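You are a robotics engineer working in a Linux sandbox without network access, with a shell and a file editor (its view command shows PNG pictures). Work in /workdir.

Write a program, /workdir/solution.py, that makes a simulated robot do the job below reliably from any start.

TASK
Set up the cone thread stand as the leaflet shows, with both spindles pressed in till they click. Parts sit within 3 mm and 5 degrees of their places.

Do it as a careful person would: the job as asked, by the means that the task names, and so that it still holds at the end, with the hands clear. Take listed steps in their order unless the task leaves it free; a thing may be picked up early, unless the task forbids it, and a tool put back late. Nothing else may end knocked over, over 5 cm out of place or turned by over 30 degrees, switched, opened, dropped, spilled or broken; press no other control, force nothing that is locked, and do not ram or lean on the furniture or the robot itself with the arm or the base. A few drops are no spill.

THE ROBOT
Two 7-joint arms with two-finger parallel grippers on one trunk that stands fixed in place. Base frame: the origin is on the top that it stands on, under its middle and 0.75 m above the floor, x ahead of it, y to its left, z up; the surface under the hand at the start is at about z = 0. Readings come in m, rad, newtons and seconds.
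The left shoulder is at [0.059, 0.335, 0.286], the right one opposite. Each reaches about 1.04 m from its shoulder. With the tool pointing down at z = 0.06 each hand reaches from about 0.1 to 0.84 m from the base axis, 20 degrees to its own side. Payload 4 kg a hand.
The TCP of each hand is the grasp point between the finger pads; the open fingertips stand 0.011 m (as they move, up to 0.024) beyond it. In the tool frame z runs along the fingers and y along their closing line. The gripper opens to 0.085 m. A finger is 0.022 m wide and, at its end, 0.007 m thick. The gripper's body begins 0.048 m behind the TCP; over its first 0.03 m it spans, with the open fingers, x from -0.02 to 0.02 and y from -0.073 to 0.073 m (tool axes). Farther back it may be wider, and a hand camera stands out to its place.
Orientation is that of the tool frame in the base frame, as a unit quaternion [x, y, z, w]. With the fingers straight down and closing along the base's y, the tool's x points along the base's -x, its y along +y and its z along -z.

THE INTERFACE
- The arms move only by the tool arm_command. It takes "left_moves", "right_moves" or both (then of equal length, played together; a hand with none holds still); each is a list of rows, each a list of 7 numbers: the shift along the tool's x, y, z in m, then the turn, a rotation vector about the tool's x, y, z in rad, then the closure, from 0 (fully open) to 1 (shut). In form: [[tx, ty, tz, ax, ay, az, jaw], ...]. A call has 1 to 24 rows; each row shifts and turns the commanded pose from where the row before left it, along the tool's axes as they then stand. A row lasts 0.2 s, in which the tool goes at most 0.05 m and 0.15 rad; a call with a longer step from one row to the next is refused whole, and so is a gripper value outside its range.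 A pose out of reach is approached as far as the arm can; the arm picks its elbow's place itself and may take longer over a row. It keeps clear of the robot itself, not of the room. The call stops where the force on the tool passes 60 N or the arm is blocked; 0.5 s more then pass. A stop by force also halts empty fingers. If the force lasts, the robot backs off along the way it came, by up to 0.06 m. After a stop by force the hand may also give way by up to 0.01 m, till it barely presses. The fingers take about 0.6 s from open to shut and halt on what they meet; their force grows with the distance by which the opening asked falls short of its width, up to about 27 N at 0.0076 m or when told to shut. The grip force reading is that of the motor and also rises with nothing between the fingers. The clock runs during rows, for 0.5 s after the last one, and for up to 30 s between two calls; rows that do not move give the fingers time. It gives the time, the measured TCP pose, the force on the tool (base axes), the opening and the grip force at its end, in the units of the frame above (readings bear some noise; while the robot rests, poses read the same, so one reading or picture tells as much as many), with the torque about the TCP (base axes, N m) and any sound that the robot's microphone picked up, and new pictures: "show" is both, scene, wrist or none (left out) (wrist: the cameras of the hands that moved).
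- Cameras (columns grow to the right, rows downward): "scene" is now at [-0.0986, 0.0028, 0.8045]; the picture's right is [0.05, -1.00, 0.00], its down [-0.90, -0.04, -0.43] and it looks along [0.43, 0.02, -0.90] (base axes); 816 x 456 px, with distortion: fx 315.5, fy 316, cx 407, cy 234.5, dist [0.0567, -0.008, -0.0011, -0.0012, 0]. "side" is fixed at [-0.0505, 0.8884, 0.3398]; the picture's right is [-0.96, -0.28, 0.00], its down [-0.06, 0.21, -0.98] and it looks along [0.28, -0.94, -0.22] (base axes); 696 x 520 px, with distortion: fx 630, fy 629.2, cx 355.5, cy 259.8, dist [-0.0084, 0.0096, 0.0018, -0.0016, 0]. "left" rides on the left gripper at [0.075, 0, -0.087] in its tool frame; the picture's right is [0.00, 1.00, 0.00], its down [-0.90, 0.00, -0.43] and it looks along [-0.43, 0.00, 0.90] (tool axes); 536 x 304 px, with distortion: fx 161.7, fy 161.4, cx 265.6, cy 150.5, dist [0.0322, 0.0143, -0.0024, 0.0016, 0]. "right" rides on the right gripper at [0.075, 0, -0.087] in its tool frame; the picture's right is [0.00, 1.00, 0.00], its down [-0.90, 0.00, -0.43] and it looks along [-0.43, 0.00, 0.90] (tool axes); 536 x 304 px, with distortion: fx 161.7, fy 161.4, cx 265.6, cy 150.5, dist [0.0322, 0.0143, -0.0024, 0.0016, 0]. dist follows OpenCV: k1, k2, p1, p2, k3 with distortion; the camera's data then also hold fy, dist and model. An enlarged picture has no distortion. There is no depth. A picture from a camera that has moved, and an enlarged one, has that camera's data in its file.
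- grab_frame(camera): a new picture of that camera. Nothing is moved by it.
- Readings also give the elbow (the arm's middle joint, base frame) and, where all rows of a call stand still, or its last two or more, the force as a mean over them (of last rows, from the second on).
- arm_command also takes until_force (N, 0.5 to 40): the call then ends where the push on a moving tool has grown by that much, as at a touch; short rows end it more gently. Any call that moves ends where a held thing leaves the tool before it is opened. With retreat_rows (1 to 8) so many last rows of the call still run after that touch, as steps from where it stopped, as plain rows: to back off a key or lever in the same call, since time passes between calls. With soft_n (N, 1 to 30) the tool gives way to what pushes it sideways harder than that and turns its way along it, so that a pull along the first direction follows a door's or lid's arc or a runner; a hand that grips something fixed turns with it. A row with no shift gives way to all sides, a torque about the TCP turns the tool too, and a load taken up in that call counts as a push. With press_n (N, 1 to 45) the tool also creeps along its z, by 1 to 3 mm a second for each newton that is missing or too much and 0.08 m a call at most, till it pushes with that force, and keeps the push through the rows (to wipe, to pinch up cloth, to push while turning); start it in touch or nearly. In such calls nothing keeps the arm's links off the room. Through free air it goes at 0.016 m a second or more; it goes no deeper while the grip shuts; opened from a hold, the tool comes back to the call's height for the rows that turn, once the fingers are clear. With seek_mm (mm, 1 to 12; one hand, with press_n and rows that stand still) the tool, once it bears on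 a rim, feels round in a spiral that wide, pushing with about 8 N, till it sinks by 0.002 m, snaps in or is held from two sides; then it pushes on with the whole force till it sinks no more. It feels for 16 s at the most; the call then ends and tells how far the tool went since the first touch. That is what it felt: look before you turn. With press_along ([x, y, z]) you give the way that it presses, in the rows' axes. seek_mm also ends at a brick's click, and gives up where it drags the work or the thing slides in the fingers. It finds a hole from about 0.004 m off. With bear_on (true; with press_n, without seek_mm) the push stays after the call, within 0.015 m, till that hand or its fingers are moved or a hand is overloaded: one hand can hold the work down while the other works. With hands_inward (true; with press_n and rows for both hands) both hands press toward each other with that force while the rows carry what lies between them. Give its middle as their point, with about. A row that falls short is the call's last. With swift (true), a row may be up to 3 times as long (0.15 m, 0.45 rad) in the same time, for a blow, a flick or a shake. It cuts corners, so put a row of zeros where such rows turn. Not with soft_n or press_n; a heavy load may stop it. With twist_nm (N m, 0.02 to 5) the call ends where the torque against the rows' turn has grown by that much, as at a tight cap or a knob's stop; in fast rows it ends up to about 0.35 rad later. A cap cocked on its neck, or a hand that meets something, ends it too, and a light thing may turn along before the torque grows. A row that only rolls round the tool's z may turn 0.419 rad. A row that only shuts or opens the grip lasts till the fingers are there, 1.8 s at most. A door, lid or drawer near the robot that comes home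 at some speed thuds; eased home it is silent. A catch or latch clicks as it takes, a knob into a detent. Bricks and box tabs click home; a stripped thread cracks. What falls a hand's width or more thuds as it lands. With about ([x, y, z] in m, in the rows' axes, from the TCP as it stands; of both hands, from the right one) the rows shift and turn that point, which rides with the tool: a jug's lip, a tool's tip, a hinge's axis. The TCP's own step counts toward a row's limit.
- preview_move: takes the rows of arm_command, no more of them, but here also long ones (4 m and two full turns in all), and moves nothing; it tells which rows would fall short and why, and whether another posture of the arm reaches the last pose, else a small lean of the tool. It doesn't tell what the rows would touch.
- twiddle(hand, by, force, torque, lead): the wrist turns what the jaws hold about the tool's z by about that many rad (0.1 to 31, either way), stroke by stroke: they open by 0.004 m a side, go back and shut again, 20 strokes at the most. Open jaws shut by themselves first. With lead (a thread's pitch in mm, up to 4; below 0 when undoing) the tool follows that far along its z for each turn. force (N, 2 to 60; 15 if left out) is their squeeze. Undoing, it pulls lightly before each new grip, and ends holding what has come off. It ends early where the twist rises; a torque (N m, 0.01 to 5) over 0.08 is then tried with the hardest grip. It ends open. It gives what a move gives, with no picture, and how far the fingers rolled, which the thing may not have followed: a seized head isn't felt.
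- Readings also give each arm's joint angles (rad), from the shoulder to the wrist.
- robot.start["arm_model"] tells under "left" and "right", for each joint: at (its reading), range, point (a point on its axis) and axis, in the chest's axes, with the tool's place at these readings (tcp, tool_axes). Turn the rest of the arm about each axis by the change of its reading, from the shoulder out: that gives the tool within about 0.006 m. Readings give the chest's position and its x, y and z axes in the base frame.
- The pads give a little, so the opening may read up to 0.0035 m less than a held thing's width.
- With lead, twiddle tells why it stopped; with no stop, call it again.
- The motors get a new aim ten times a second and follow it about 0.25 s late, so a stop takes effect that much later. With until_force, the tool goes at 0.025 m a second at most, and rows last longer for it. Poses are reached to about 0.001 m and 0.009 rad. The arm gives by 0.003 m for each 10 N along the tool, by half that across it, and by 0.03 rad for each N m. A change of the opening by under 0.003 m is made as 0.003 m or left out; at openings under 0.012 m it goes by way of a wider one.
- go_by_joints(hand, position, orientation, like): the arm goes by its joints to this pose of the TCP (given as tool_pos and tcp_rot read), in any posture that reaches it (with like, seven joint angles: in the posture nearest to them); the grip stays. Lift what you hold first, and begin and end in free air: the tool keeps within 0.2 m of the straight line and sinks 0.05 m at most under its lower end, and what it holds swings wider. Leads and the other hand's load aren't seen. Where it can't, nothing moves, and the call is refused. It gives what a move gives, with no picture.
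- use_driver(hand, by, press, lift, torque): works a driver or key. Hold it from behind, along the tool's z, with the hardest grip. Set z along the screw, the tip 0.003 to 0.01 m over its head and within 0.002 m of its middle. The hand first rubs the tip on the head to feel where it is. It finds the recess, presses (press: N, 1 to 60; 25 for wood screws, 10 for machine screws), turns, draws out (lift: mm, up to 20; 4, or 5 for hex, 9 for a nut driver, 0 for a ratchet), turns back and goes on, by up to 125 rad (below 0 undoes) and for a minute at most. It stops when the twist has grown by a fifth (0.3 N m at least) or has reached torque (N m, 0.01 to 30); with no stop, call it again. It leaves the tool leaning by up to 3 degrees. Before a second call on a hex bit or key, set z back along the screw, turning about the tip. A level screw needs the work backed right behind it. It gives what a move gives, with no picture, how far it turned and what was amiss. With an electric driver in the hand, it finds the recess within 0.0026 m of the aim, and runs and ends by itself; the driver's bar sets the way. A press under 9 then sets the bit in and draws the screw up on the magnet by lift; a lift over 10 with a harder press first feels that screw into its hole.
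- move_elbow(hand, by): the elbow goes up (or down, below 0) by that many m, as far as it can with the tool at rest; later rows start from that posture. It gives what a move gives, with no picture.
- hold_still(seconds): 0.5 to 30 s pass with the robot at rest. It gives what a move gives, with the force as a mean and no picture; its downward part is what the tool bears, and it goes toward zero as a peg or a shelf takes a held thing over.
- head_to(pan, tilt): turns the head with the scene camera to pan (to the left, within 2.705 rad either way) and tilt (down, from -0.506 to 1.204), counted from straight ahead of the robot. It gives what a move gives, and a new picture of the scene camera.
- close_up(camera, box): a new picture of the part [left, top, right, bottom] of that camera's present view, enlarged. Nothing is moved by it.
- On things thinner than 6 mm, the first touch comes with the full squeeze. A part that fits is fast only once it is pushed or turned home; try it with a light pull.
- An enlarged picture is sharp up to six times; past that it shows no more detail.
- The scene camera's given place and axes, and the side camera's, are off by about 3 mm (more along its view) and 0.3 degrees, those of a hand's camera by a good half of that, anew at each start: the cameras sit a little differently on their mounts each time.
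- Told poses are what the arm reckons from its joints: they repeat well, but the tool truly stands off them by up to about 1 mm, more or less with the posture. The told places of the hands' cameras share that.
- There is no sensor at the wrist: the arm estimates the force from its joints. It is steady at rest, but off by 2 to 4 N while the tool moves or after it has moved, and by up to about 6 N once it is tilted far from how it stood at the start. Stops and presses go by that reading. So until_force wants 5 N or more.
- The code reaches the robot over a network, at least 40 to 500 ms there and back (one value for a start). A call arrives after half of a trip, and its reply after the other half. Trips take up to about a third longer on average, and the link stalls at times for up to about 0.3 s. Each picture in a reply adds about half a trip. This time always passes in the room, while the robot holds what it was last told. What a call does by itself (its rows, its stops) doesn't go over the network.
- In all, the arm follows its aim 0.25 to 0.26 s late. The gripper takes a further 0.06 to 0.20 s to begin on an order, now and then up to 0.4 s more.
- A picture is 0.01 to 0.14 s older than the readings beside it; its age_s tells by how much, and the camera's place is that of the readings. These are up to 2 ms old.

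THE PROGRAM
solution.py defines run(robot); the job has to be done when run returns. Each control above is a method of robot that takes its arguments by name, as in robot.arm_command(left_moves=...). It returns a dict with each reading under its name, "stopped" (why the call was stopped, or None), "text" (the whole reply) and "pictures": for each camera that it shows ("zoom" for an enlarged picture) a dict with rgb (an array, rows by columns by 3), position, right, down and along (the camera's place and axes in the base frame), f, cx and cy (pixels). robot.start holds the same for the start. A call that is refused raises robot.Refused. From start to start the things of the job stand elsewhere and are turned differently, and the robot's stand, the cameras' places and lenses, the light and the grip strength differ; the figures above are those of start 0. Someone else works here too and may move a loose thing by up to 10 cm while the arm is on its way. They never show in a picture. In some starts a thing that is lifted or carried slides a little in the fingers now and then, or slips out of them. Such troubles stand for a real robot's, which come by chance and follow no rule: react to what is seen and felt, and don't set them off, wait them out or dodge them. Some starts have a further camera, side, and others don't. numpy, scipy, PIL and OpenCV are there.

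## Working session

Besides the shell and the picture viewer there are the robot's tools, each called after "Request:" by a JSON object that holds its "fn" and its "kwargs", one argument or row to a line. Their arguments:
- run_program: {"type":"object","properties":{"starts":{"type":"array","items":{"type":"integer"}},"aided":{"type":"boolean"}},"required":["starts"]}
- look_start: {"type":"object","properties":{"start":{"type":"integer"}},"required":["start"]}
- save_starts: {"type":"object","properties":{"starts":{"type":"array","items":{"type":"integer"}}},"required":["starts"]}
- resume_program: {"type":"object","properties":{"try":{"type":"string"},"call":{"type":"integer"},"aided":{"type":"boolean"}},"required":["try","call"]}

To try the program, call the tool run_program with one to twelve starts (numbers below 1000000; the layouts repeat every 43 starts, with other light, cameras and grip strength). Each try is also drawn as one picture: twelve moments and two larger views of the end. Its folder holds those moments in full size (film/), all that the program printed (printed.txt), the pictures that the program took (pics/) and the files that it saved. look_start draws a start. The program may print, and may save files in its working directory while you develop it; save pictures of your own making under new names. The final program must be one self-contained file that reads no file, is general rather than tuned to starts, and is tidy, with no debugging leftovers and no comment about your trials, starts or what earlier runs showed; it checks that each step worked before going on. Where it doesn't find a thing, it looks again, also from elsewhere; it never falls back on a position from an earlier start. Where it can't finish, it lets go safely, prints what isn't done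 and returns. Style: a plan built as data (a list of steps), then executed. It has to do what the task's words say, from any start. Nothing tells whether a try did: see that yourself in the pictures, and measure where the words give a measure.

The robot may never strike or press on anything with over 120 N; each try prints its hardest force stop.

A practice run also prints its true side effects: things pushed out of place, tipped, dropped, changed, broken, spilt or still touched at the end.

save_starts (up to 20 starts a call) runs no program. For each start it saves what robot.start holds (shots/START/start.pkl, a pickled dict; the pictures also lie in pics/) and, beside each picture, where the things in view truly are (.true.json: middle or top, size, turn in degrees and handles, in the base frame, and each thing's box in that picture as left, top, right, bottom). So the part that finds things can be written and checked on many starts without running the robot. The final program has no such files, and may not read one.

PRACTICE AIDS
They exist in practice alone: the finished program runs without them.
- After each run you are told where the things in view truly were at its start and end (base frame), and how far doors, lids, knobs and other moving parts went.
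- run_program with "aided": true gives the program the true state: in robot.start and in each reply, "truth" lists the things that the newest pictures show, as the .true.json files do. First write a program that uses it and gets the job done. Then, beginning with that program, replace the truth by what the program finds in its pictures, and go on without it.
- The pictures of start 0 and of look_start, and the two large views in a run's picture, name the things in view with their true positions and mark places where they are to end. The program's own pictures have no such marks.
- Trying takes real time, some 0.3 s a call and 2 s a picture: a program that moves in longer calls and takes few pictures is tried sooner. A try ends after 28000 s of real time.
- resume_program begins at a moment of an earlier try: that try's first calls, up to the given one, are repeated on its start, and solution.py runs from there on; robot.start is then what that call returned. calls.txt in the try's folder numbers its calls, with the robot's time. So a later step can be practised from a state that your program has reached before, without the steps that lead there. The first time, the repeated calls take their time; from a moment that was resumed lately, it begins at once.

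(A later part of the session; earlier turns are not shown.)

Request:
{"fn": "run_program", "kwargs": {
  "starts": [47,49,52,53,55,56,57,58]
}}

```text
start 47: the program ran to its end; ended at 334 s after 339 calls; force stops 0; side effects: none; picture: runs/019_start47/film.png
truly, at the start (base frame, m): thread stand base middle [0.254, -0.026, 0.017], turned 147.0 degrees; cone holder middle [0.413, 0.2, 0.024], turned 8.0 degrees; thread cone middle [0.199, -0.273, 0.051], turned -3.0 degrees; cone holder middle [0.252, 0.136, 0.024], turned -13.0 degrees; thread cone middle [0.261, -0.165, 0.051], turned -6.0 degrees; guide mast middle [0.351, -0.241, 0.121], turned -88.0 degrees; spindle middle [0.337, 0.301, 0.051], turned -76.0 degrees; spindle middle [0.349, 0.252, 0.051], turned -76.0 degrees; thread cone board middle [0.291, -0.243, 0.017], turned -88.0 degrees; thread stand leaflet middle [0.554, -0.051, 0.133], turned -89.0 degrees; spindle board middle [0.295, 0.239, 0.012], turned -76.0 degrees
truly, at the end (base frame, m): thread stand base middle [0.254, -0.026, 0.017], turned 147.0 degrees; cone holder middle [0.206, 0.005, 0.039], turned -9.0 degrees; thread cone middle [0.303, -0.059, 0.067], turned 24.0 degrees; cone holder middle [0.303, -0.058, 0.039], turned 58.0 degrees; thread cone middle [0.206, 0.006, 0.067], turned 81.0 degrees; guide mast middle [0.254, -0.026, 0.12], turned -33.0 degrees; spindle middle [0.206, 0.006, 0.05], turned -109.0 degrees; spindle middle [0.303, -0.058, 0.05], turned -48.0 degrees; doll quilt middle [0.434, 0.464, 0.021], its own corners [[0.407, 0.5, 0.001], [0.343, 0.368, 0.013], [0.494, 0.376, 0.001], [0.448, 0.553, 0.005]], 28% lying open; thread cone board middle [0.291, -0.243, 0.017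], turned -88.0 degrees; spindle board middle [0.295, 0.239, 0.012], turned -76.0 degrees
done: press the left spindle into the base
done: press the right spindle into the base
done: slide a holder onto the left spindle
done: slide a holder onto the right spindle
done: set the red cone on the left holder
done: set the blue cone on the right holder
done: stand the mast in its socket, eyes over the cones

start 49: the program ran to its end; ended at 562 s after 413 calls; force stops 0; side effects: none; picture: runs/019_start49/film.png
truly, at the start (base frame, m): thread stand base middle [0.232, -0.134, 0.017], turned 166.0 degrees; cone holder middle [0.156, 0.034, 0.025], turned -42.0 degrees; thread cone middle [0.199, -0.568, 0.023], turned 11.0 degrees; cone holder middle [0.366, 0.046, 0.024], turned 20.0 degrees; thread cone middle [0.257, -0.365, 0.051], turned 59.0 degrees; guide mast middle [0.315, -0.395, 0.121], turned -90.0 degrees; spindle middle [0.308, 0.139, 0.051], turned -86.0 degrees; spindle middle [0.311, 0.089, 0.051], turned -86.0 degrees; spindle board middle [0.256, 0.086, 0.012], turned -86.0 degrees; thread stand leaflet middle [0.529, -0.221, 0.133], turned -86.0 degrees; thread cone board middle [0.255, -0.395, 0.017], turned -90.0 degrees; doll quilt middle [0.384, 0.314, 0.021], its own corners [[0.357, 0.35, 0.001], [0.293, 0.218, 0.013], [0.444, 0.226, 0.001], [0.398, 0.403, 0.005]], 28% lying open
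truly, at the end (base frame, m): thread stand base middle [0.232, -0.134, 0.017], turned 166.0 degrees; cone holder middle [0.288, -0.147, 0.039], turned 23.0 degrees; thread cone middle [0.288, -0.147, 0.067], turned -156.0 degrees; cone holder middle [0.176, -0.12, 0.039], turned 64.0 degrees; thread cone middle [0.176, -0.12, 0.067], turned -102.0 degrees; guide mast middle [0.232, -0.134, 0.12], turned -14.0 degrees; spindle middle [0.289, -0.148, 0.05], turned -74.0 degrees; spindle middle [0.176, -0.12, 0.05], turned 74.0 degrees; doll quilt middle [0.384, 0.314, 0.021], its own corners [[0.357, 0.35, 0.001], [0.293, 0.218, 0.013], [0.444, 0.226, 0.001], [0.398, 0.403, 0.005]], 28% lying open; thread cone board middle [0.255, -0.395, 0.017], turned -90.0 degrees; thread stand leaflet middle [0.529, -0.221, 0.133], turned -86.0 degrees
press the left spindle into the base: the spindle slipped out of the fingers
done: press the left spindle into the base
done: press the right spindle into the base
slide a holder onto the left spindle: the holder slipped out of the fingers
done: slide a holder onto the left spindle
slide a holder onto the right spindle: the holder slipped out of the fingers
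done: slide a holder onto the right spindle
done: set the red cone on the left holder
done: set the blue cone on the right holder
done: stand the mast in its socket, eyes over the cones

start 52: the program ran to its end; ended at 513 s after 365 calls; force stops 0; side effects: none; picture: runs/019_start52/film.png
truly, at the start (base frame, m): thread stand base middle [0.215, 0.02, 0.017], turned 158.0 degrees; cone holder middle [0.302, 0.21, 0.027], turned -29.0 degrees; thread cone middle [0.185, -0.297, 0.043], turned -128.0 degrees; cone holder middle [0.236, 0.152, 0.027], turned -175.0 degrees; thread cone middle [0.231, -0.187, 0.051], turned 74.0 degrees; guide mast middle [0.38, -0.248, 0.121], turned -93.0 degrees; spindle middle [0.344, 0.285, 0.051], turned -85.0 degrees; spindle middle [0.348, 0.235, 0.051], turned -85.0 degrees; thread stand leaflet middle [0.579, -0.121, 0.133], turned -87.0 degrees; thread cone board middle [0.32, -0.245, 0.017], turned -93.0 degrees; spindle board middle [0.293, 0.23, 0.012], turned -85.0 degrees; doll quilt middle [0.434, 0.464, 0.021], its own corners [[0.407, 0.5, 0.001], [0.343, 0.368, 0.013], [0.494, 0.375, 0.001], [0.448, 0.553, 0.005]], 28% lying open
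truly, at the end (base frame, m): thread stand base middle [0.215, 0.02, 0.017], turned 158.0 degrees; cone holder middle [0.269, -0.003, 0.039], turned -21.0 degrees; thread cone middle [0.27, -0.002, 0.067], turned -125.0 degrees; cone holder middle [0.162, 0.042, 0.039], turned -123.0 degrees; thread cone middle [0.163, 0.041, 0.067], turned 66.0 degrees; guide mast middle [0.216, 0.02, 0.12], turned -22.0 degrees; spindle middle [0.162, 0.042, 0.05], turned -173.0 degrees; spindle middle [0.269, -0.002, 0.05], turned -111.0 degrees; doll quilt middle [0.434, 0.464, 0.021], its own corners [[0.407, 0.5, 0.001], [0.343, 0.368, 0.013], [0.494, 0.375, 0.001], [0.448, 0.553, 0.005]], 28% lying open; thread cone board middle [0.32, -0.245, 0.017], turned -93.0 degrees; spindle board middle [0.293, 0.23, 0.012], turned -85.0 degrees; thread stand leaflet middle [0.579, -0.121, 0.133], turned -87.0 degrees
done: press the left spindle into the base
press the right spindle into the base: the spindle slipped out of the fingers
done: press the right spindle into the base
done: slide a holder onto the left spindle
done: slide a holder onto the right spindle
done: set the red cone on the left holder
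done: set the blue cone on the right holder
done: stand the mast in its socket, eyes over the cones

start 53: the program ran to its end; ended at 401 s after 335 calls; force stops 0; side effects: none; picture: runs/019_start53/film.png
truly, at the start (base frame, m): thread stand base middle [0.218, -0.028, 0.017], turned 84.0 degrees; cone holder middle [0.244, 0.138, 0.023], turned 65.0 degrees; thread cone middle [0.16, -0.321, 0.043], turned -33.0 degrees; cone holder middle [0.407, 0.148, 0.024], turned -25.0 degrees; thread cone middle [0.293, -0.214, 0.051], turned 15.0 degrees; guide mast middle [0.365, -0.245, 0.121], turned -90.0 degrees; spindle middle [0.36, 0.285, 0.051], turned -90.0 degrees; spindle middle [0.36, 0.235, 0.051], turned -90.0 degrees; thread stand leaflet middle [0.556, -0.008, 0.133], turned -87.0 degrees; thread cone board middle [0.305, -0.245, 0.017], turned -90.0 degrees; spindle board middle [0.305, 0.235, 0.012], turned -90.0 degrees
truly, at the end (base frame, m): thread stand base middle [0.218, -0.028, 0.017], turned 84.0 degrees; cone holder middle [0.211, -0.085, 0.039], turned -31.0 degrees; thread cone middle [0.211, -0.085, 0.067], turned -24.0 degrees; cone holder middle [0.223, 0.03, 0.039], turned -168.0 degrees; thread cone middle [0.224, 0.03, 0.067], turned -65.0 degrees; guide mast middle [0.218, -0.028, 0.12], turned 84.0 degrees; spindle middle [0.212, -0.085, 0.05], turned -156.0 degrees; spindle middle [0.223, 0.03, 0.05], turned -127.0 degrees; doll quilt middle [0.434, 0.464, 0.021], its own corners [[0.407, 0.5, 0.001], [0.343, 0.368, 0.013], [0.494, 0.375, 0.001], [0.448, 0.553, 0.005]], 28% lying open; thread cone board middle [0.305, -0.245, 0.017], turned -90.0 degrees; spindle board middle [0.305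, 0.235, 0.012], turned -90.0 degrees
done: press the left spindle into the base
done: press the right spindle into the base
done: slide a holder onto the left spindle
done: slide a holder onto the right spindle
done: set the red cone on the left holder
done: set the blue cone on the right holder
done: stand the mast in its socket, eyes over the cones

start 55: the program ran to its end; ended at 491 s after 348 calls; force stops 0; side effects: none; picture: runs/019_start55/film.png
truly, at the start (base frame, m): thread stand base middle [0.305, -0.191, 0.017], turned 21.0 degrees; cone holder middle [0.269, 0.169, 0.027], turned 124.0 degrees; thread cone middle [0.238, -0.564, 0.023], turned -21.0 degrees; cone holder middle [0.275, -0.006, 0.023], turned 30.0 degrees; thread cone middle [0.306, -0.327, 0.051], turned 117.0 degrees; guide mast middle [0.363, -0.393, 0.121], turned -89.0 degrees; spindle middle [0.36, 0.135, 0.051], turned -94.0 degrees; spindle middle [0.356, 0.085, 0.051], turned -94.0 degrees; thread stand leaflet middle [0.537, -0.221, 0.133], turned -89.0 degrees; thread cone board middle [0.303, -0.395, 0.017], turned -89.0 degrees; spindle board middle [0.302, 0.088, 0.012], turned -94.0 degrees
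truly, at the end (base frame, m): thread stand base middle [0.305, -0.191, 0.017], turned 21.0 degrees; cone holder middle [0.359, -0.17, 0.039], turned -4.0 degrees; thread cone middle [0.251, -0.211, 0.067], turned -10.0 degrees; cone holder middle [0.251, -0.211, 0.039], turned -7.0 degrees; thread cone middle [0.358, -0.17, 0.067], turned 19.0 degrees; guide mast middle [0.305, -0.191, 0.12], turned 20.0 degrees; spindle middle [0.251, -0.211, 0.05], turned -39.0 degrees; spindle middle [0.359, -0.17, 0.05], turned -102.0 degrees; doll quilt middle [0.434, 0.314, 0.021], its own corners [[0.407, 0.35, 0.001], [0.343, 0.218, 0.013], [0.494, 0.225, 0.001], [0.448, 0.403, 0.005]], 28% lying open; thread cone board middle [0.303, -0.395, 0.017], turned -89.0 degrees; thread stand leaflet middle [0.537, -0.221, 0.133], turned -89.0 degrees
press the left spindle into the base: the spindle slipped out of the fingers
done: press the left spindle into the base
done: press the right spindle into the base
slide a holder onto the left spindle: the holder is not where it was
done: slide a holder onto the left spindle
done: slide a holder onto the right spindle
done: set the red cone on the left holder
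done: set the blue cone on the right holder
done: stand the mast in its socket, eyes over the cones

start 56: the program ran to its end; ended at 448 s after 328 calls; force stops 0; side effects: none; picture: runs/019_start56/film.png
truly, at the start (base frame, m): thread stand base middle [0.236, 0.012, 0.017], turned -123.0 degrees; cone holder middle [0.307, 0.161, 0.027], turned 8.0 degrees; thread cone middle [0.158, -0.387, 0.023], turned -53.0 degrees; cone holder middle [0.275, 0.297, 0.027], turned 24.0 degrees; thread cone middle [0.265, -0.181, 0.051], turned -53.0 degrees; guide mast middle [0.349, -0.253, 0.121], turned -95.0 degrees; spindle middle [0.349, 0.276, 0.051], turned -95.0 degrees; spindle middle [0.345, 0.226, 0.051], turned -95.0 degrees; thread stand leaflet middle [0.566, 0.087, 0.133], turned -86.0 degrees; thread cone board middle [0.289, -0.248, 0.017], turned -95.0 degrees; spindle board middle [0.29, 0.23, 0.012], turned -95.0 degrees
truly, at the end (base frame, m): thread stand base middle [0.236, 0.011, 0.017], turned -123.0 degrees; cone holder middle [0.269, 0.06, 0.039], turned 50.0 degrees; thread cone middle [0.268, 0.059, 0.067], turned 12.0 degrees; cone holder middle [0.205, -0.037, 0.039], turned 20.0 degrees; thread cone middle [0.206, -0.037, 0.067], turned -111.0 degrees; guide mast middle [0.236, 0.011, 0.12], turned 57.0 degrees; spindle middle [0.205, -0.037, 0.05], turned -78.0 degrees; spindle middle [0.268, 0.06, 0.05], turned -93.0 degrees; doll quilt middle [0.434, 0.464, 0.021], its own corners [[0.407, 0.5, 0.001], [0.343, 0.368, 0.013], [0.494, 0.375, 0.001], [0.448, 0.553, 0.005]], 28% lying open; thread cone board middle [0.288, -0.248, 0.017], turned -95.0 degrees; spindle board middle [0.29, 0.23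, 0.012], turned -95.0 degrees
done: press the left spindle into the base
done: press the right spindle into the base
done: slide a holder onto the left spindle
done: slide a holder onto the right spindle
done: set the red cone on the left holder
done: set the blue cone on the right holder
done: stand the mast in its socket, eyes over the cones

start 57: the program ran to its end; ended at 430 s after 339 calls; force stops 0; side effects: none; picture: runs/019_start57/film.png
truly, at the start (base frame, m): thread stand base middle [0.327, -0.001, 0.017], turned 49.0 degrees; cone holder middle [0.307, 0.319, 0.027], turned -24.0 degrees; thread cone middle [0.255, -0.408, 0.023], turned 151.0 degrees; cone holder middle [0.279, 0.165, 0.024], turned 164.0 degrees; thread cone middle [0.296, -0.19, 0.051], turned -146.0 degrees; guide mast middle [0.365, -0.245, 0.121], turned -90.0 degrees; spindle middle [0.361, 0.302, 0.051], turned -94.0 degrees; spindle middle [0.357, 0.252, 0.051], turned -94.0 degrees; thread stand leaflet middle [0.556, 0.032, 0.133], turned -94.0 degrees; thread cone board middle [0.305, -0.245, 0.017], turned -90.0 degrees; spindle board middle [0.303, 0.255, 0.012], turned -94.0 degrees
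truly, at the end (base frame, m): thread stand base middle [0.327, -0.001, 0.017], turned 49.0 degrees; cone holder middle [0.289, -0.044, 0.039], turned -36.0 degrees; thread cone middle [0.289, -0.045, 0.067], turned 135.0 degrees; cone holder middle [0.365, 0.042, 0.039], turned -84.0 degrees; thread cone middle [0.364, 0.043, 0.067], turned -20.0 degrees; guide mast middle [0.327, -0.001, 0.12], turned -131.0 degrees; spindle middle [0.365, 0.042, 0.05], turned -161.0 degrees; spindle middle [0.289, -0.045, 0.05], turned -117.0 degrees; doll quilt middle [0.434, 0.464, 0.021], its own corners [[0.407, 0.5, 0.001], [0.343, 0.368, 0.013], [0.494, 0.375, 0.001], [0.448, 0.553, 0.005]], 28% lying open; spindle board middle [0.302, 0.255, 0.012], turned -94.0 degrees; thread cone board middle [0.306, -0.245, 0.017], turned -90.0 degrees
done: press the left spindle into the base
done: press the right spindle into the base
done: slide a holder onto the left spindle
done: slide a holder onto the right spindle
done: set the red cone on the left holder
set the blue cone on the right holder: the blue cone is not where it was
done: set the blue cone on the right holder
done: stand the mast in its socket, eyes over the cones

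start 58: the program ran to its end; ended at 359 s after 332 calls; force stops 0; side effects: none; picture: runs/019_start58/film.png
truly, at the start (base frame, m): thread stand base middle [0.239, -0.178, 0.017], turned -64.0 degrees; cone holder middle [0.35, 0.039, 0.027], turned 9.0 degrees; thread cone middle [0.153, -0.542, 0.023], turned 137.0 degrees; cone holder middle [0.241, 0.008, 0.027], turned -175.0 degrees; thread cone middle [0.23, -0.379, 0.051], turned 77.0 degrees; guide mast middle [0.365, -0.395, 0.121], turned -90.0 degrees; spindle middle [0.36, 0.135, 0.051], turned -90.0 degrees; spindle middle [0.36, 0.085, 0.051], turned -90.0 degrees; spindle board middle [0.305, 0.085, 0.012], turned -90.0 degrees; thread stand leaflet middle [0.537, -0.226, 0.133], turned -84.0 degrees; thread cone board middle [0.305, -0.395, 0.017], turned -90.0 degrees; doll quilt middle [0.434, 0.314, 0.021], its own corners [[0.407, 0.35, 0.001], [0.343, 0.218, 0.013], [0.494, 0.225, 0.001], [0.448, 0.403, 0.005]], 28% lying open
truly, at the end (base frame, m): thread stand base middle [0.239, -0.178, 0.017], turned -64.0 degrees; cone holder middle [0.213, -0.126, 0.039], turned -39.0 degrees; thread cone middle [0.214, -0.126, 0.067], turned 68.0 degrees; cone holder middle [0.264, -0.23, 0.039], turned 122.0 degrees; thread cone middle [0.263, -0.23, 0.067], turned 133.0 degrees; guide mast middle [0.239, -0.178, 0.12], turned 116.0 degrees; spindle middle [0.213, -0.126, 0.05], turned -154.0 degrees; spindle middle [0.265, -0.23, 0.05], turned -64.0 degrees; doll quilt middle [0.434, 0.314, 0.021], its own corners [[0.407, 0.35, 0.001], [0.343, 0.218, 0.013], [0.494, 0.225, 0.001], [0.448, 0.403, 0.005]], 28% lying open; thread cone board middle [0.305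, -0.395, 0.017], turned -90.0 degrees; thread stand leaflet middle [0.537, -0.226, 0.133], turned -84.0 degrees
done: press the left spindle into the base
done: press the right spindle into the base
done: slide a holder onto the left spindle
done: slide a holder onto the right spindle
done: set the red cone on the left holder
done: set the blue cone on the right holder
done: stand the mast in its socket, eyes over the cones
```

View /workdir/runs/019_start53/film.png

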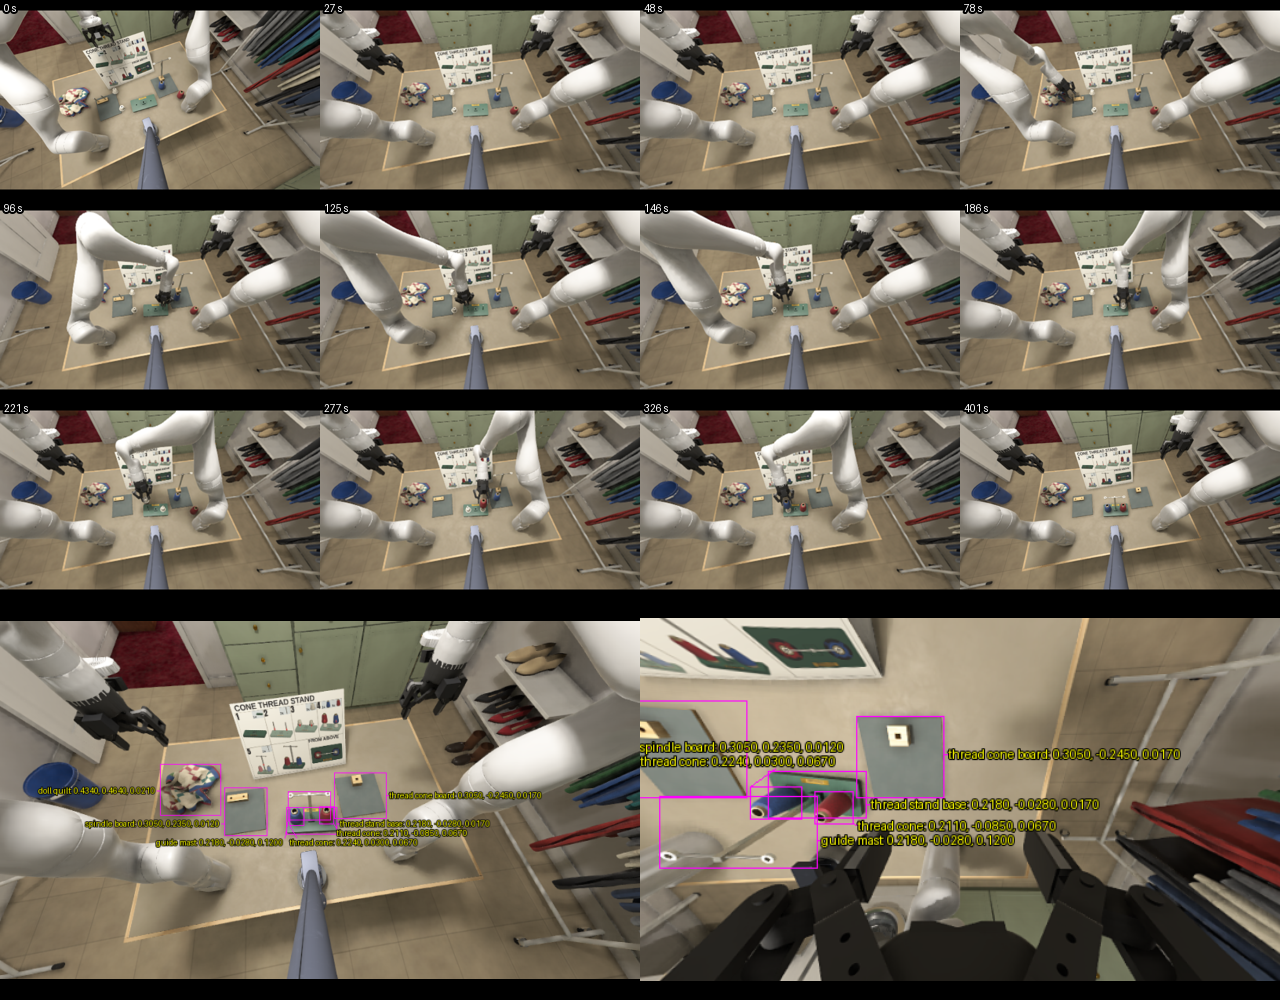

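Request:
{"fn": "run_program", "kwargs": {
  "starts": [54,59,61,62,63,64,66,68,71,72]
}}

```text
start 54: the program ran to its end; ended at 391 s after 295 calls; force stops 0; side effects: none; picture: runs/020_start54/film.png
truly, at the start (base frame, m): thread stand base middle [0.183, -0.18, 0.017], turned 104.0 degrees; cone holder middle [0.222, 0.054, 0.027], turned 61.0 degrees; thread cone middle [0.185, -0.482, 0.051], turned 10.0 degrees; cone holder middle [0.3, -0.011, 0.027], turned 63.0 degrees; thread cone middle [0.277, -0.411, 0.051], turned 115.0 degrees; guide mast middle [0.334, -0.439, 0.121], turned -87.0 degrees; spindle middle [0.31, 0.085, 0.051], turned -90.0 degrees; spindle middle [0.31, 0.035, 0.051], turned -90.0 degrees; thread stand leaflet middle [0.521, -0.252, 0.133], turned -95.0 degrees; spindle board middle [0.255, 0.035, 0.012], turned -90.0 degrees; thread cone board middle [0.274, -0.442, 0.017], turned -87.0 degrees
truly, at the end (base frame, m): thread stand base middle [0.183, -0.18, 0.017], turned 104.0 degrees; cone holder middle [0.222, 0.054, 0.027], turned 61.0 degrees; thread cone middle [0.185, -0.482, 0.051], turned 10.0 degrees; cone holder middle [0.3, -0.011, 0.027], turned 63.0 degrees; thread cone middle [0.277, -0.411, 0.051], turned 115.0 degrees; guide mast middle [0.334, -0.439, 0.121], turned -87.0 degrees; spindle middle [0.197, -0.236, 0.05], turned -62.0 degrees; spindle middle [0.219, -0.284, 0.019], turned 2.0 degrees; doll quilt middle [0.384, 0.264, 0.021], its own corners [[0.357, 0.3, 0.001], [0.293, 0.168, 0.013], [0.444, 0.176, 0.001], [0.398, 0.353, 0.005]], 28% lying open; thread cone board middle [0.274, -0.442, 0.017], turned -87.0 degrees; thread stand leaflet middle [0.521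, -0.252, 0.133], turned -95.0 degrees
press the left spindle into the base: the spindle slipped out of the fingers
done: press the left spindle into the base
press the right spindle into the base: no way to move the spindle
press the right spindle into the base: no way to move the spindle
press the right spindle into the base: no way to move the spindle
press the right spindle into the base: no way to move the spindle
press the right spindle into the base: no way to move the spindle
press the right spindle into the base: no way to move the spindle
press the right spindle into the base: no way to move the spindle
press the right spindle into the base: no way to move the spindle
press the right spindle into the base: no way to move the spindle
press the right spindle into the base: no way to move the spindle
not done: press the right spindle into the base
not done: slide a holder onto the left spindle
not done: slide a holder onto the right spindle
not done: set the red cone on the left holder
not done: set the blue cone on the right holder
not done: stand the mast in its socket, eyes over the cones

start 59: the program ran to its end; ended at 382 s after 336 calls; force stops 0; side effects: none; picture: runs/020_start59/film.png
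truly, at the start (base frame, m): thread stand base middle [0.219, -0.227, 0.017], turned 69.0 degrees; cone holder middle [0.328, -0.061, 0.023], turned -98.0 degrees; thread cone middle [0.158, -0.617, 0.023], turned -30.0 degrees; cone holder middle [0.245, -0.003, 0.027], turned 45.0 degrees; thread cone middle [0.183, -0.408, 0.051], turned 161.0 degrees; guide mast middle [0.315, -0.445, 0.121], turned -90.0 degrees; spindle middle [0.31, 0.085, 0.051], turned -90.0 degrees; spindle middle [0.31, 0.035, 0.051], turned -90.0 degrees; thread stand leaflet middle [0.513, -0.174, 0.133], turned -98.0 degrees; spindle board middle [0.255, 0.035, 0.012], turned -90.0 degrees; thread cone board middle [0.255, -0.445, 0.017], turned -90.0 degrees; doll quilt middle [0.384, 0.264, 0.021], its own corners [[0.357, 0.3, 0.001], [0.293, 0.168, 0.013], [0.444, 0.176, 0.001], [0.398, 0.353, 0.005]], 28% lying open
truly, at the end (base frame, m): thread stand base middle [0.219, -0.227, 0.017], turned 69.0 degrees; cone holder middle [0.198, -0.281, 0.039], turned 170.0 degrees; thread cone middle [0.198, -0.282, 0.067], turned -9.0 degrees; cone holder middle [0.24, -0.173, 0.039], turned -25.0 degrees; thread cone middle [0.241, -0.173, 0.067], turned -163.0 degrees; guide mast middle [0.219, -0.227, 0.12], turned 69.0 degrees; spindle middle [0.24, -0.173, 0.05], turned -51.0 degrees; spindle middle [0.198, -0.281, 0.05], turned -171.0 degrees; doll quilt middle [0.384, 0.264, 0.021], its own corners [[0.357, 0.3, 0.001], [0.293, 0.168, 0.013], [0.444, 0.176, 0.001], [0.398, 0.353, 0.005]], 28% lying open; thread cone board middle [0.255, -0.445, 0.017], turned -90.0 degrees
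done: press the left spindle into the base
done: press the right spindle into the base
done: slide a holder onto the left spindle
slide a holder onto the right spindle: the holder is not where it was
done: slide a holder onto the right spindle
done: set the red cone on the left holder
done: set the blue cone on the right holder
done: stand the mast in its socket, eyes over the cones

start 61: the program ran to its end; ended at 340 s after 322 calls; force stops 0; side effects: none; picture: runs/020_start61/film.png
truly, at the start (base frame, m): thread stand base middle [0.314, 0.005, 0.017], turned -124.0 degrees; cone holder middle [0.36, 0.162, 0.027], turned 64.0 degrees; thread cone middle [0.247, -0.281, 0.051], turned 153.0 degrees; cone holder middle [0.218, 0.192, 0.027], turned 33.0 degrees; thread cone middle [0.181, -0.112, 0.023], turned 42.0 degrees; guide mast middle [0.395, -0.244, 0.121], turned -87.0 degrees; spindle middle [0.358, 0.275, 0.051], turned -95.0 degrees; spindle middle [0.353, 0.225, 0.051], turned -95.0 degrees; thread stand leaflet middle [0.559, -0.036, 0.133], turned -90.0 degrees; thread cone board middle [0.335, -0.247, 0.017], turned -87.0 degrees; spindle board middle [0.299, 0.231, 0.012], turned -95.0 degrees; doll quilt middle [0.434, 0.464, 0.021], its own corners [[0.407, 0.5, 0.001], [0.343, 0.368, 0.013], [0.494, 0.376, 0.001], [0.448, 0.553, 0.005]], 28% lying open
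truly, at the end (base frame, m): thread stand base middle [0.314, 0.005, 0.017], turned -124.0 degrees; cone holder middle [0.347, 0.053, 0.039], turned 136.0 degrees; thread cone middle [0.347, 0.053, 0.067], turned 89.0 degrees; cone holder middle [0.282, -0.043, 0.039], turned 74.0 degrees; thread cone middle [0.282, -0.044, 0.067], turned 32.0 degrees; guide mast middle [0.314, 0.005, 0.12], turned -124.0 degrees; spindle middle [0.282, -0.043, 0.05], turned -139.0 degrees; spindle middle [0.347, 0.053, 0.05], turned -78.0 degrees; doll quilt middle [0.434, 0.464, 0.021], its own corners [[0.407, 0.5, 0.001], [0.343, 0.368, 0.013], [0.494, 0.376, 0.001], [0.448, 0.553, 0.005]], 28% lying open; thread cone board middle [0.335, -0.247, 0.017], turned -87.0 degrees; spindle board middle [0.299, 0.231, 0.012], turned -95.0 degrees
done: press the left spindle into the base
done: press the right spindle into the base
done: slide a holder onto the left spindle
done: slide a holder onto the right spindle
done: set the red cone on the left holder
done: set the blue cone on the right holder
done: stand the mast in its socket, eyes over the cones

start 62: the program ran to its end; ended at 431 s after 322 calls; force stops 0; side effects: none; picture: runs/020_start62/film.png
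truly, at the start (base frame, m): thread stand base middle [0.331, -0.011, 0.017], turned -110.0 degrees; cone holder middle [0.237, 0.252, 0.027], turned 25.0 degrees; thread cone middle [0.249, -0.289, 0.051], turned 67.0 degrees; cone holder middle [0.417, 0.213, 0.024], turned 94.0 degrees; thread cone middle [0.267, -0.184, 0.051], turned 15.0 degrees; guide mast middle [0.376, -0.234, 0.121], turned -83.0 degrees; spindle middle [0.366, 0.293, 0.051], turned -90.0 degrees; spindle middle [0.366, 0.243, 0.051], turned -90.0 degrees; thread stand leaflet middle [0.569, 0.003, 0.133], turned -88.0 degrees; spindle board middle [0.311, 0.243, 0.012], turned -90.0 degrees; thread cone board middle [0.317, -0.242, 0.017], turned -83.0 degrees; doll quilt middle [0.434, 0.464, 0.021], its own corners [[0.407, 0.5, 0.001], [0.343, 0.368, 0.013], [0.494, 0.375, 0.001], [0.448, 0.553, 0.005]], 28% lying open
truly, at the end (base frame, m): thread stand base middle [0.331, -0.011, 0.017], turned -110.0 degrees; cone holder middle [0.311, -0.065, 0.039], turned 63.0 degrees; thread cone middle [0.352, 0.043, 0.067], turned 103.0 degrees; cone holder middle [0.352, 0.043, 0.039], turned -47.0 degrees; thread cone middle [0.311, -0.065, 0.067], turned -51.0 degrees; guide mast middle [0.331, -0.011, 0.12], turned -110.0 degrees; spindle middle [0.351, 0.043, 0.05], turned -170.0 degrees; spindle middle [0.311, -0.065, 0.05], turned -83.0 degrees; doll quilt middle [0.434, 0.464, 0.021], its own corners [[0.407, 0.5, 0.001], [0.343, 0.368, 0.013], [0.494, 0.375, 0.001], [0.448, 0.553, 0.005]], 28% lying open; thread cone board middle [0.317, -0.242, 0.017], turned -83.0 degrees; spindle board middle [0.311, 0.243, 0.012], turned -90.0 degrees
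done: press the left spindle into the base
done: press the right spindle into the base
done: slide a holder onto the left spindle
done: slide a holder onto the right spindle
done: set the red cone on the left holder
set the blue cone on the right holder: the blue cone is not where it was
done: set the blue cone on the right holder
done: stand the mast in its socket, eyes over the cones

start 63: the program ran to its end; ended at 372 s after 341 calls; force stops 0; side effects: none; picture: runs/020_start63/film.png
truly, at the start (base frame, m): thread stand base middle [0.263, 0.158, 0.017], turned 155.0 degrees; cone holder middle [0.25, 0.383, 0.027], turned -159.0 degrees; thread cone middle [0.092, -0.213, 0.043], turned 144.0 degrees; cone holder middle [0.149, 0.331, 0.019], turned -164.0 degrees; thread cone middle [0.216, -0.001, 0.051], turned -176.0 degrees; guide mast middle [0.304, -0.076, 0.121], turned -90.0 degrees; spindle middle [0.294, 0.445, 0.051], turned -71.0 degrees; spindle middle [0.31, 0.398, 0.051], turned -71.0 degrees; thread stand leaflet middle [0.518, 0.079, 0.133], turned -85.0 degrees; doll quilt middle [0.384, 0.614, 0.021], its own corners [[0.357, 0.65, 0.001], [0.293, 0.518, 0.013], [0.444, 0.526, 0.001], [0.398, 0.703, 0.005]], 28% lying open; spindle board middle [0.258, 0.38, 0.012], turned -71.0 degrees; thread cone board middle [0.244, -0.076, 0.017], turned -90.0 degrees
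truly, at the end (base frame, m): thread stand base middle [0.263, 0.158, 0.017], turned 155.0 degrees; cone holder middle [0.315, 0.134, 0.039], turned -125.0 degrees; thread cone middle [0.316, 0.134, 0.067], turned 119.0 degrees; cone holder middle [0.211, 0.183, 0.039], turned -145.0 degrees; thread cone middle [0.211, 0.183, 0.067], turned 143.0 degrees; guide mast middle [0.263, 0.158, 0.12], turned -25.0 degrees; spindle middle [0.211, 0.183, 0.05], turned -141.0 degrees; spindle middle [0.315, 0.133, 0.05], turned -81.0 degrees; doll quilt middle [0.384, 0.614, 0.021], its own corners [[0.357, 0.65, 0.001], [0.293, 0.518, 0.013], [0.444, 0.526, 0.001], [0.398, 0.703, 0.005]], 28% lying open; spindle board middle [0.258, 0.38, 0.012], turned -71.0 degrees
done: press the left spindle into the base
done: press the right spindle into the base
done: slide a holder onto the left spindle
done: slide a holder onto the right spindle
done: set the red cone on the left holder
done: set the blue cone on the right holder
done: stand the mast in its socket, eyes over the cones

start 64: the program ran to its end; ended at 1757 s after 1920 calls; force stops 0; side effects: none; picture: runs/020_start64/film.png
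truly, at the start (base frame, m): thread stand base middle [0.286, 0.016, 0.017], turned 16.0 degrees; cone holder middle [0.204, 0.318, 0.027], turned -90.0 degrees; thread cone middle [0.081, -0.218, 0.043], turned -131.0 degrees; cone holder middle [0.167, 0.217, 0.027], turned -52.0 degrees; thread cone middle [0.246, -0.129, 0.051], turned -155.0 degrees; guide mast middle [0.329, -0.194, 0.121], turned -84.0 degrees; spindle middle [0.304, 0.329, 0.051], turned -90.0 degrees; spindle middle [0.304, 0.279, 0.051], turned -90.0 degrees; thread stand leaflet middle [0.517, 0.069, 0.133], turned -93.0 degrees; spindle board middle [0.249, 0.278, 0.012], turned -90.0 degrees; thread cone board middle [0.269, -0.2, 0.017], turned -84.0 degrees; doll quilt middle [0.384, 0.514, 0.021], its own corners [[0.357, 0.55, 0.001], [0.293, 0.418, 0.013], [0.444, 0.426, 0.001], [0.398, 0.603, 0.005]], 28% lying open
truly, at the end (base frame, m): thread stand base middle [0.286, 0.016, 0.017], turned 16.0 degrees; cone holder middle [0.342, 0.031, 0.039], turned -149.0 degrees; thread cone middle [0.132, -0.282, 0.023], turned -176.0 degrees; cone holder middle [0.231, -0.001, 0.039], turned -20.0 degrees; thread cone middle [0.246, -0.129, 0.051], turned -155.0 degrees; guide mast middle [0.329, -0.194, 0.121], turned -84.0 degrees; spindle middle [0.23, 0.0, 0.05], turned -134.0 degrees; spindle middle [0.342, 0.032, 0.05], turned -134.0 degrees; doll quilt middle [0.384, 0.514, 0.021], its own corners [[0.357, 0.55, 0.001], [0.293, 0.418, 0.013], [0.444, 0.426, 0.001], [0.398, 0.603, 0.005]], 28% lying open; spindle board middle [0.249, 0.278, 0.012], turned -90.0 degrees; thread cone board middle [0.269, -0.2, 0.017], turned -84.0 degrees; thread stand leaflet middle [0.517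, 0.069, 0.133], turned -93.0 degrees
done: press the left spindle into the base
done: press the right spindle into the base
slide a holder onto the left spindle: the holder slipped out of the fingers
done: slide a holder onto the left spindle
done: slide a holder onto the right spindle
set the red cone on the left holder: the red cone slipped out of the fingers
set the red cone on the left holder: no way to move the red cone
set the red cone on the left holder: no way to move the red cone
set the red cone on the left holder: no way to move the red cone
set the red cone on the left holder: no way to move the red cone
set the red cone on the left holder: the left arm fell short: out of reach
set the red cone on the left holder: no way to move the red cone
set the red cone on the left holder: the left arm fell short: out of reach
set the red cone on the left holder: no way to move the red cone
set the red cone on the left holder: no way to move the red cone
not done: set the red cone on the left holder
not done: set the blue cone on the right holder
not done: stand the mast in its socket, eyes over the cones

start 66: the program ran to its end; ended at 545 s after 461 calls; force stops 0; side effects: thread cone1 is still touched; picture: runs/020_start66/film.png
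truly, at the start (base frame, m): thread stand base middle [0.263, -0.106, 0.017], turned 11.0 degrees; cone holder middle [0.254, 0.159, 0.027], turned 7.0 degrees; thread cone middle [0.221, -0.475, 0.051], turned -21.0 degrees; cone holder middle [0.274, 0.062, 0.027], turned -167.0 degrees; thread cone middle [0.258, -0.391, 0.051], turned 165.0 degrees; guide mast middle [0.35, -0.406, 0.121], turned -93.0 degrees; spindle middle [0.361, 0.139, 0.051], turned -91.0 degrees; spindle middle [0.361, 0.089, 0.051], turned -91.0 degrees; thread stand leaflet middle [0.562, -0.045, 0.133], turned -84.0 degrees; thread cone board middle [0.29, -0.403, 0.017], turned -93.0 degrees; spindle board middle [0.306, 0.09, 0.012], turned -91.0 degrees
truly, at the end (base frame, m): thread stand base middle [0.263, -0.106, 0.017], turned 11.0 degrees; cone holder middle [0.206, -0.117, 0.039], turned 17.0 degrees; thread cone middle [0.205, -0.117, 0.067], turned 20.0 degrees; cone holder middle [0.32, -0.094, 0.039], turned 140.0 degrees; thread cone middle [0.13, -0.361, 0.023], turned -33.0 degrees; guide mast middle [0.351, -0.406, 0.121], turned -93.0 degrees; spindle middle [0.206, -0.117, 0.05], turned -154.0 degrees; spindle middle [0.32, -0.094, 0.05], turned -79.0 degrees; doll quilt middle [0.434, 0.314, 0.021], its own corners [[0.407, 0.35, 0.001], [0.343, 0.218, 0.013], [0.494, 0.225, 0.001], [0.448, 0.403, 0.005]], 28% lying open; thread cone board middle [0.291, -0.403, 0.017], turned -93.0 degrees
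done: press the left spindle into the base
done: press the right spindle into the base
slide a holder onto the left spindle: the holder is not where it was
done: slide a holder onto the left spindle
done: slide a holder onto the right spindle
done: set the red cone on the left holder
set the blue cone on the right holder: the blue cone slipped out of the fingers
set the blue cone on the right holder: no way to move the blue cone
set the blue cone on the right holder: no way to move the blue cone
set the blue cone on the right holder: no way to move the blue cone
set the blue cone on the right holder: no way to move the blue cone
set the blue cone on the right holder: no way to move the blue cone
set the blue cone on the right holder: no way to move the blue cone
set the blue cone on the right holder: no way to move the blue cone
set the blue cone on the right holder: no way to move the blue cone
set the blue cone on the right holder: no way to move the blue cone
not done: set the blue cone on the right holder
not done: stand the mast in its socket, eyes over the cones

start 68: the program ran to its end; ended at 436 s after 409 calls; force stops 0; side effects: none; picture: runs/020_start68/film.png
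truly, at the start (base frame, m): thread stand base middle [0.282, -0.013, 0.017], turned 7.0 degrees; cone holder middle [0.414, 0.253, 0.023], turned -126.0 degrees; thread cone middle [0.212, -0.292, 0.051], turned -108.0 degrees; cone holder middle [0.2, 0.143, 0.019], turned -121.0 degrees; thread cone middle [0.307, -0.214, 0.051], turned -16.0 degrees; guide mast middle [0.367, -0.242, 0.121], turned -93.0 degrees; spindle middle [0.36, 0.294, 0.051], turned -89.0 degrees; spindle middle [0.361, 0.244, 0.051], turned -89.0 degrees; thread cone board middle [0.308, -0.239, 0.017], turned -93.0 degrees; thread stand leaflet middle [0.589, -0.071, 0.133], turned -88.0 degrees; spindle board middle [0.306, 0.242, 0.012], turned -89.0 degrees; doll quilt middle [0.434, 0.464, 0.021], its own corners [[0.407, 0.5, 0.001], [0.343, 0.368, 0.013], [0.494, 0.375, 0.001], [0.448, 0.553, 0.005]], 28% lying open
truly, at the end (base frame, m): thread stand base middle [0.282, -0.013, 0.017], turned 7.0 degrees; cone holder middle [0.339, -0.006, 0.039], turned 85.0 degrees; thread cone middle [0.224, -0.02, 0.067], turned -102.0 degrees; cone holder middle [0.225, -0.02, 0.039], turned -36.0 degrees; thread cone middle [0.339, -0.006, 0.067], turned -100.0 degrees; guide mast middle [0.282, -0.013, 0.12], turned 7.0 degrees; spindle middle [0.34, -0.006, 0.05], turned -173.0 degrees; spindle middle [0.224, -0.02, 0.05], turned -22.0 degrees; doll quilt middle [0.434, 0.464, 0.021], its own corners [[0.407, 0.5, 0.001], [0.343, 0.368, 0.013], [0.494, 0.375, 0.001], [0.448, 0.553, 0.005]], 28% lying open; spindle board middle [0.306, 0.242, 0.012], turned -89.0 degrees; thread cone board middle [0.307, -0.239, 0.017], turned -93.0 degrees
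done: press the left spindle into the base
done: press the right spindle into the base
slide a holder onto the left spindle: the holder slipped out of the fingers
done: slide a holder onto the left spindle
done: slide a holder onto the right spindle
done: set the red cone on the left holder
done: set the blue cone on the right holder
done: stand the mast in its socket, eyes over the cones

start 71: the program ran to its end; ended at 516 s after 355 calls; force stops 0; side effects: none; picture: runs/020_start71/film.png
truly, at the start (base frame, m): thread stand base middle [0.254, 0.035, 0.017], turned 4.0 degrees; cone holder middle [0.242, 0.249, 0.027], turned 125.0 degrees; thread cone middle [0.237, -0.319, 0.051], turned -91.0 degrees; cone holder middle [0.286, 0.159, 0.024], turned 72.0 degrees; thread cone middle [0.235, -0.088, 0.023], turned -178.0 degrees; guide mast middle [0.382, -0.242, 0.121], turned -88.0 degrees; spindle middle [0.374, 0.302, 0.051], turned -88.0 degrees; spindle middle [0.376, 0.252, 0.051], turned -88.0 degrees; thread stand leaflet middle [0.563, 0.024, 0.133], turned -99.0 degrees; thread cone board middle [0.322, -0.244, 0.017], turned -88.0 degrees; spindle board middle [0.321, 0.25, 0.012], turned -88.0 degrees; doll quilt middle [0.434, 0.464, 0.021], its own corners [[0.407, 0.5, 0.001], [0.343, 0.368, 0.013], [0.494, 0.375, 0.001], [0.448, 0.553, 0.005]], 28% lying open
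truly, at the end (base frame, m): thread stand base middle [0.254, 0.035, 0.017], turned 4.0 degrees; cone holder middle [0.196, 0.031, 0.039], turned 129.0 degrees; thread cone middle [0.196, 0.031, 0.067], turned -43.0 degrees; cone holder middle [0.312, 0.039, 0.039], turned 30.0 degrees; thread cone middle [0.311, 0.039, 0.067], turned -21.0 degrees; guide mast middle [0.254, 0.035, 0.12], turned -176.0 degrees; spindle middle [0.196, 0.031, 0.05], turned -132.0 degrees; spindle middle [0.312, 0.039, 0.05], turned -174.0 degrees; doll quilt middle [0.434, 0.464, 0.021], its own corners [[0.407, 0.5, 0.001], [0.343, 0.368, 0.013], [0.494, 0.375, 0.001], [0.448, 0.553, 0.005]], 28% lying open; spindle board middle [0.32, 0.25, 0.012], turned -88.0 degrees; thread cone board middle [0.321, -0.244, 0.017], turned -88.0 degrees
press the left spindle into the base: the spindle slipped out of the fingers
done: press the left spindle into the base
done: press the right spindle into the base
done: slide a holder onto the left spindle
done: slide a holder onto the right spindle
done: set the red cone on the left holder
done: set the blue cone on the right holder
done: stand the mast in its socket, eyes over the cones

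start 72: the program ran to its end; ended at 470 s after 406 calls; force stops 0; side effects: none; picture: runs/020_start72/film.png
truly, at the start (base frame, m): thread stand base middle [0.245, 0.021, 0.017], turned -80.0 degrees; cone holder middle [0.27, 0.249, 0.027], turned 138.0 degrees; thread cone middle [0.189, -0.419, 0.023], turned 152.0 degrees; cone holder middle [0.407, 0.213, 0.024], turned -90.0 degrees; thread cone middle [0.256, -0.1, 0.034], turned -167.0 degrees; guide mast middle [0.369, -0.248, 0.121], turned -89.0 degrees; spindle middle [0.359, 0.298, 0.051], turned -92.0 degrees; spindle middle [0.357, 0.248, 0.051], turned -92.0 degrees; thread stand leaflet middle [0.581, 0.026, 0.133], turned -89.0 degrees; thread cone board middle [0.309, -0.249, 0.017], turned -89.0 degrees; spindle board middle [0.302, 0.25, 0.012], turned -92.0 degrees
truly, at the end (base frame, m): thread stand base middle [0.245, 0.021, 0.017], turned -80.0 degrees; cone holder middle [0.235, 0.079, 0.039], turned 178.0 degrees; thread cone middle [0.235, 0.078, 0.067], turned 151.0 degrees; cone holder middle [0.254, -0.036, 0.039], turned 68.0 degrees; thread cone middle [0.254, -0.037, 0.067], turned -33.0 degrees; guide mast middle [0.245, 0.022, 0.12], turned -80.0 degrees; spindle middle [0.235, 0.079, 0.05], turned 174.0 degrees; spindle middle [0.254, -0.036, 0.05], turned 144.0 degrees; doll quilt middle [0.434, 0.464, 0.021], its own corners [[0.407, 0.5, 0.001], [0.343, 0.368, 0.013], [0.494, 0.375, 0.001], [0.448, 0.553, 0.005]], 28% lying open; spindle board middle [0.302, 0.25, 0.012], turned -92.0 degrees; thread cone board middle [0.308, -0.249, 0.017], turned -89.0 degrees
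done: press the left spindle into the base
done: press the right spindle into the base
done: slide a holder onto the left spindle
slide a holder onto the right spindle: the blue cone had to be moved first
done: slide a holder onto the right spindle
set the red cone on the left holder: the red cone slipped out of the fingers
set the red cone on the left holder: the red cone slipped out of the fingers
done: set the red cone on the left holder
done: set the blue cone on the right holder
done: stand the mast in its socket, eyes over the cones
```

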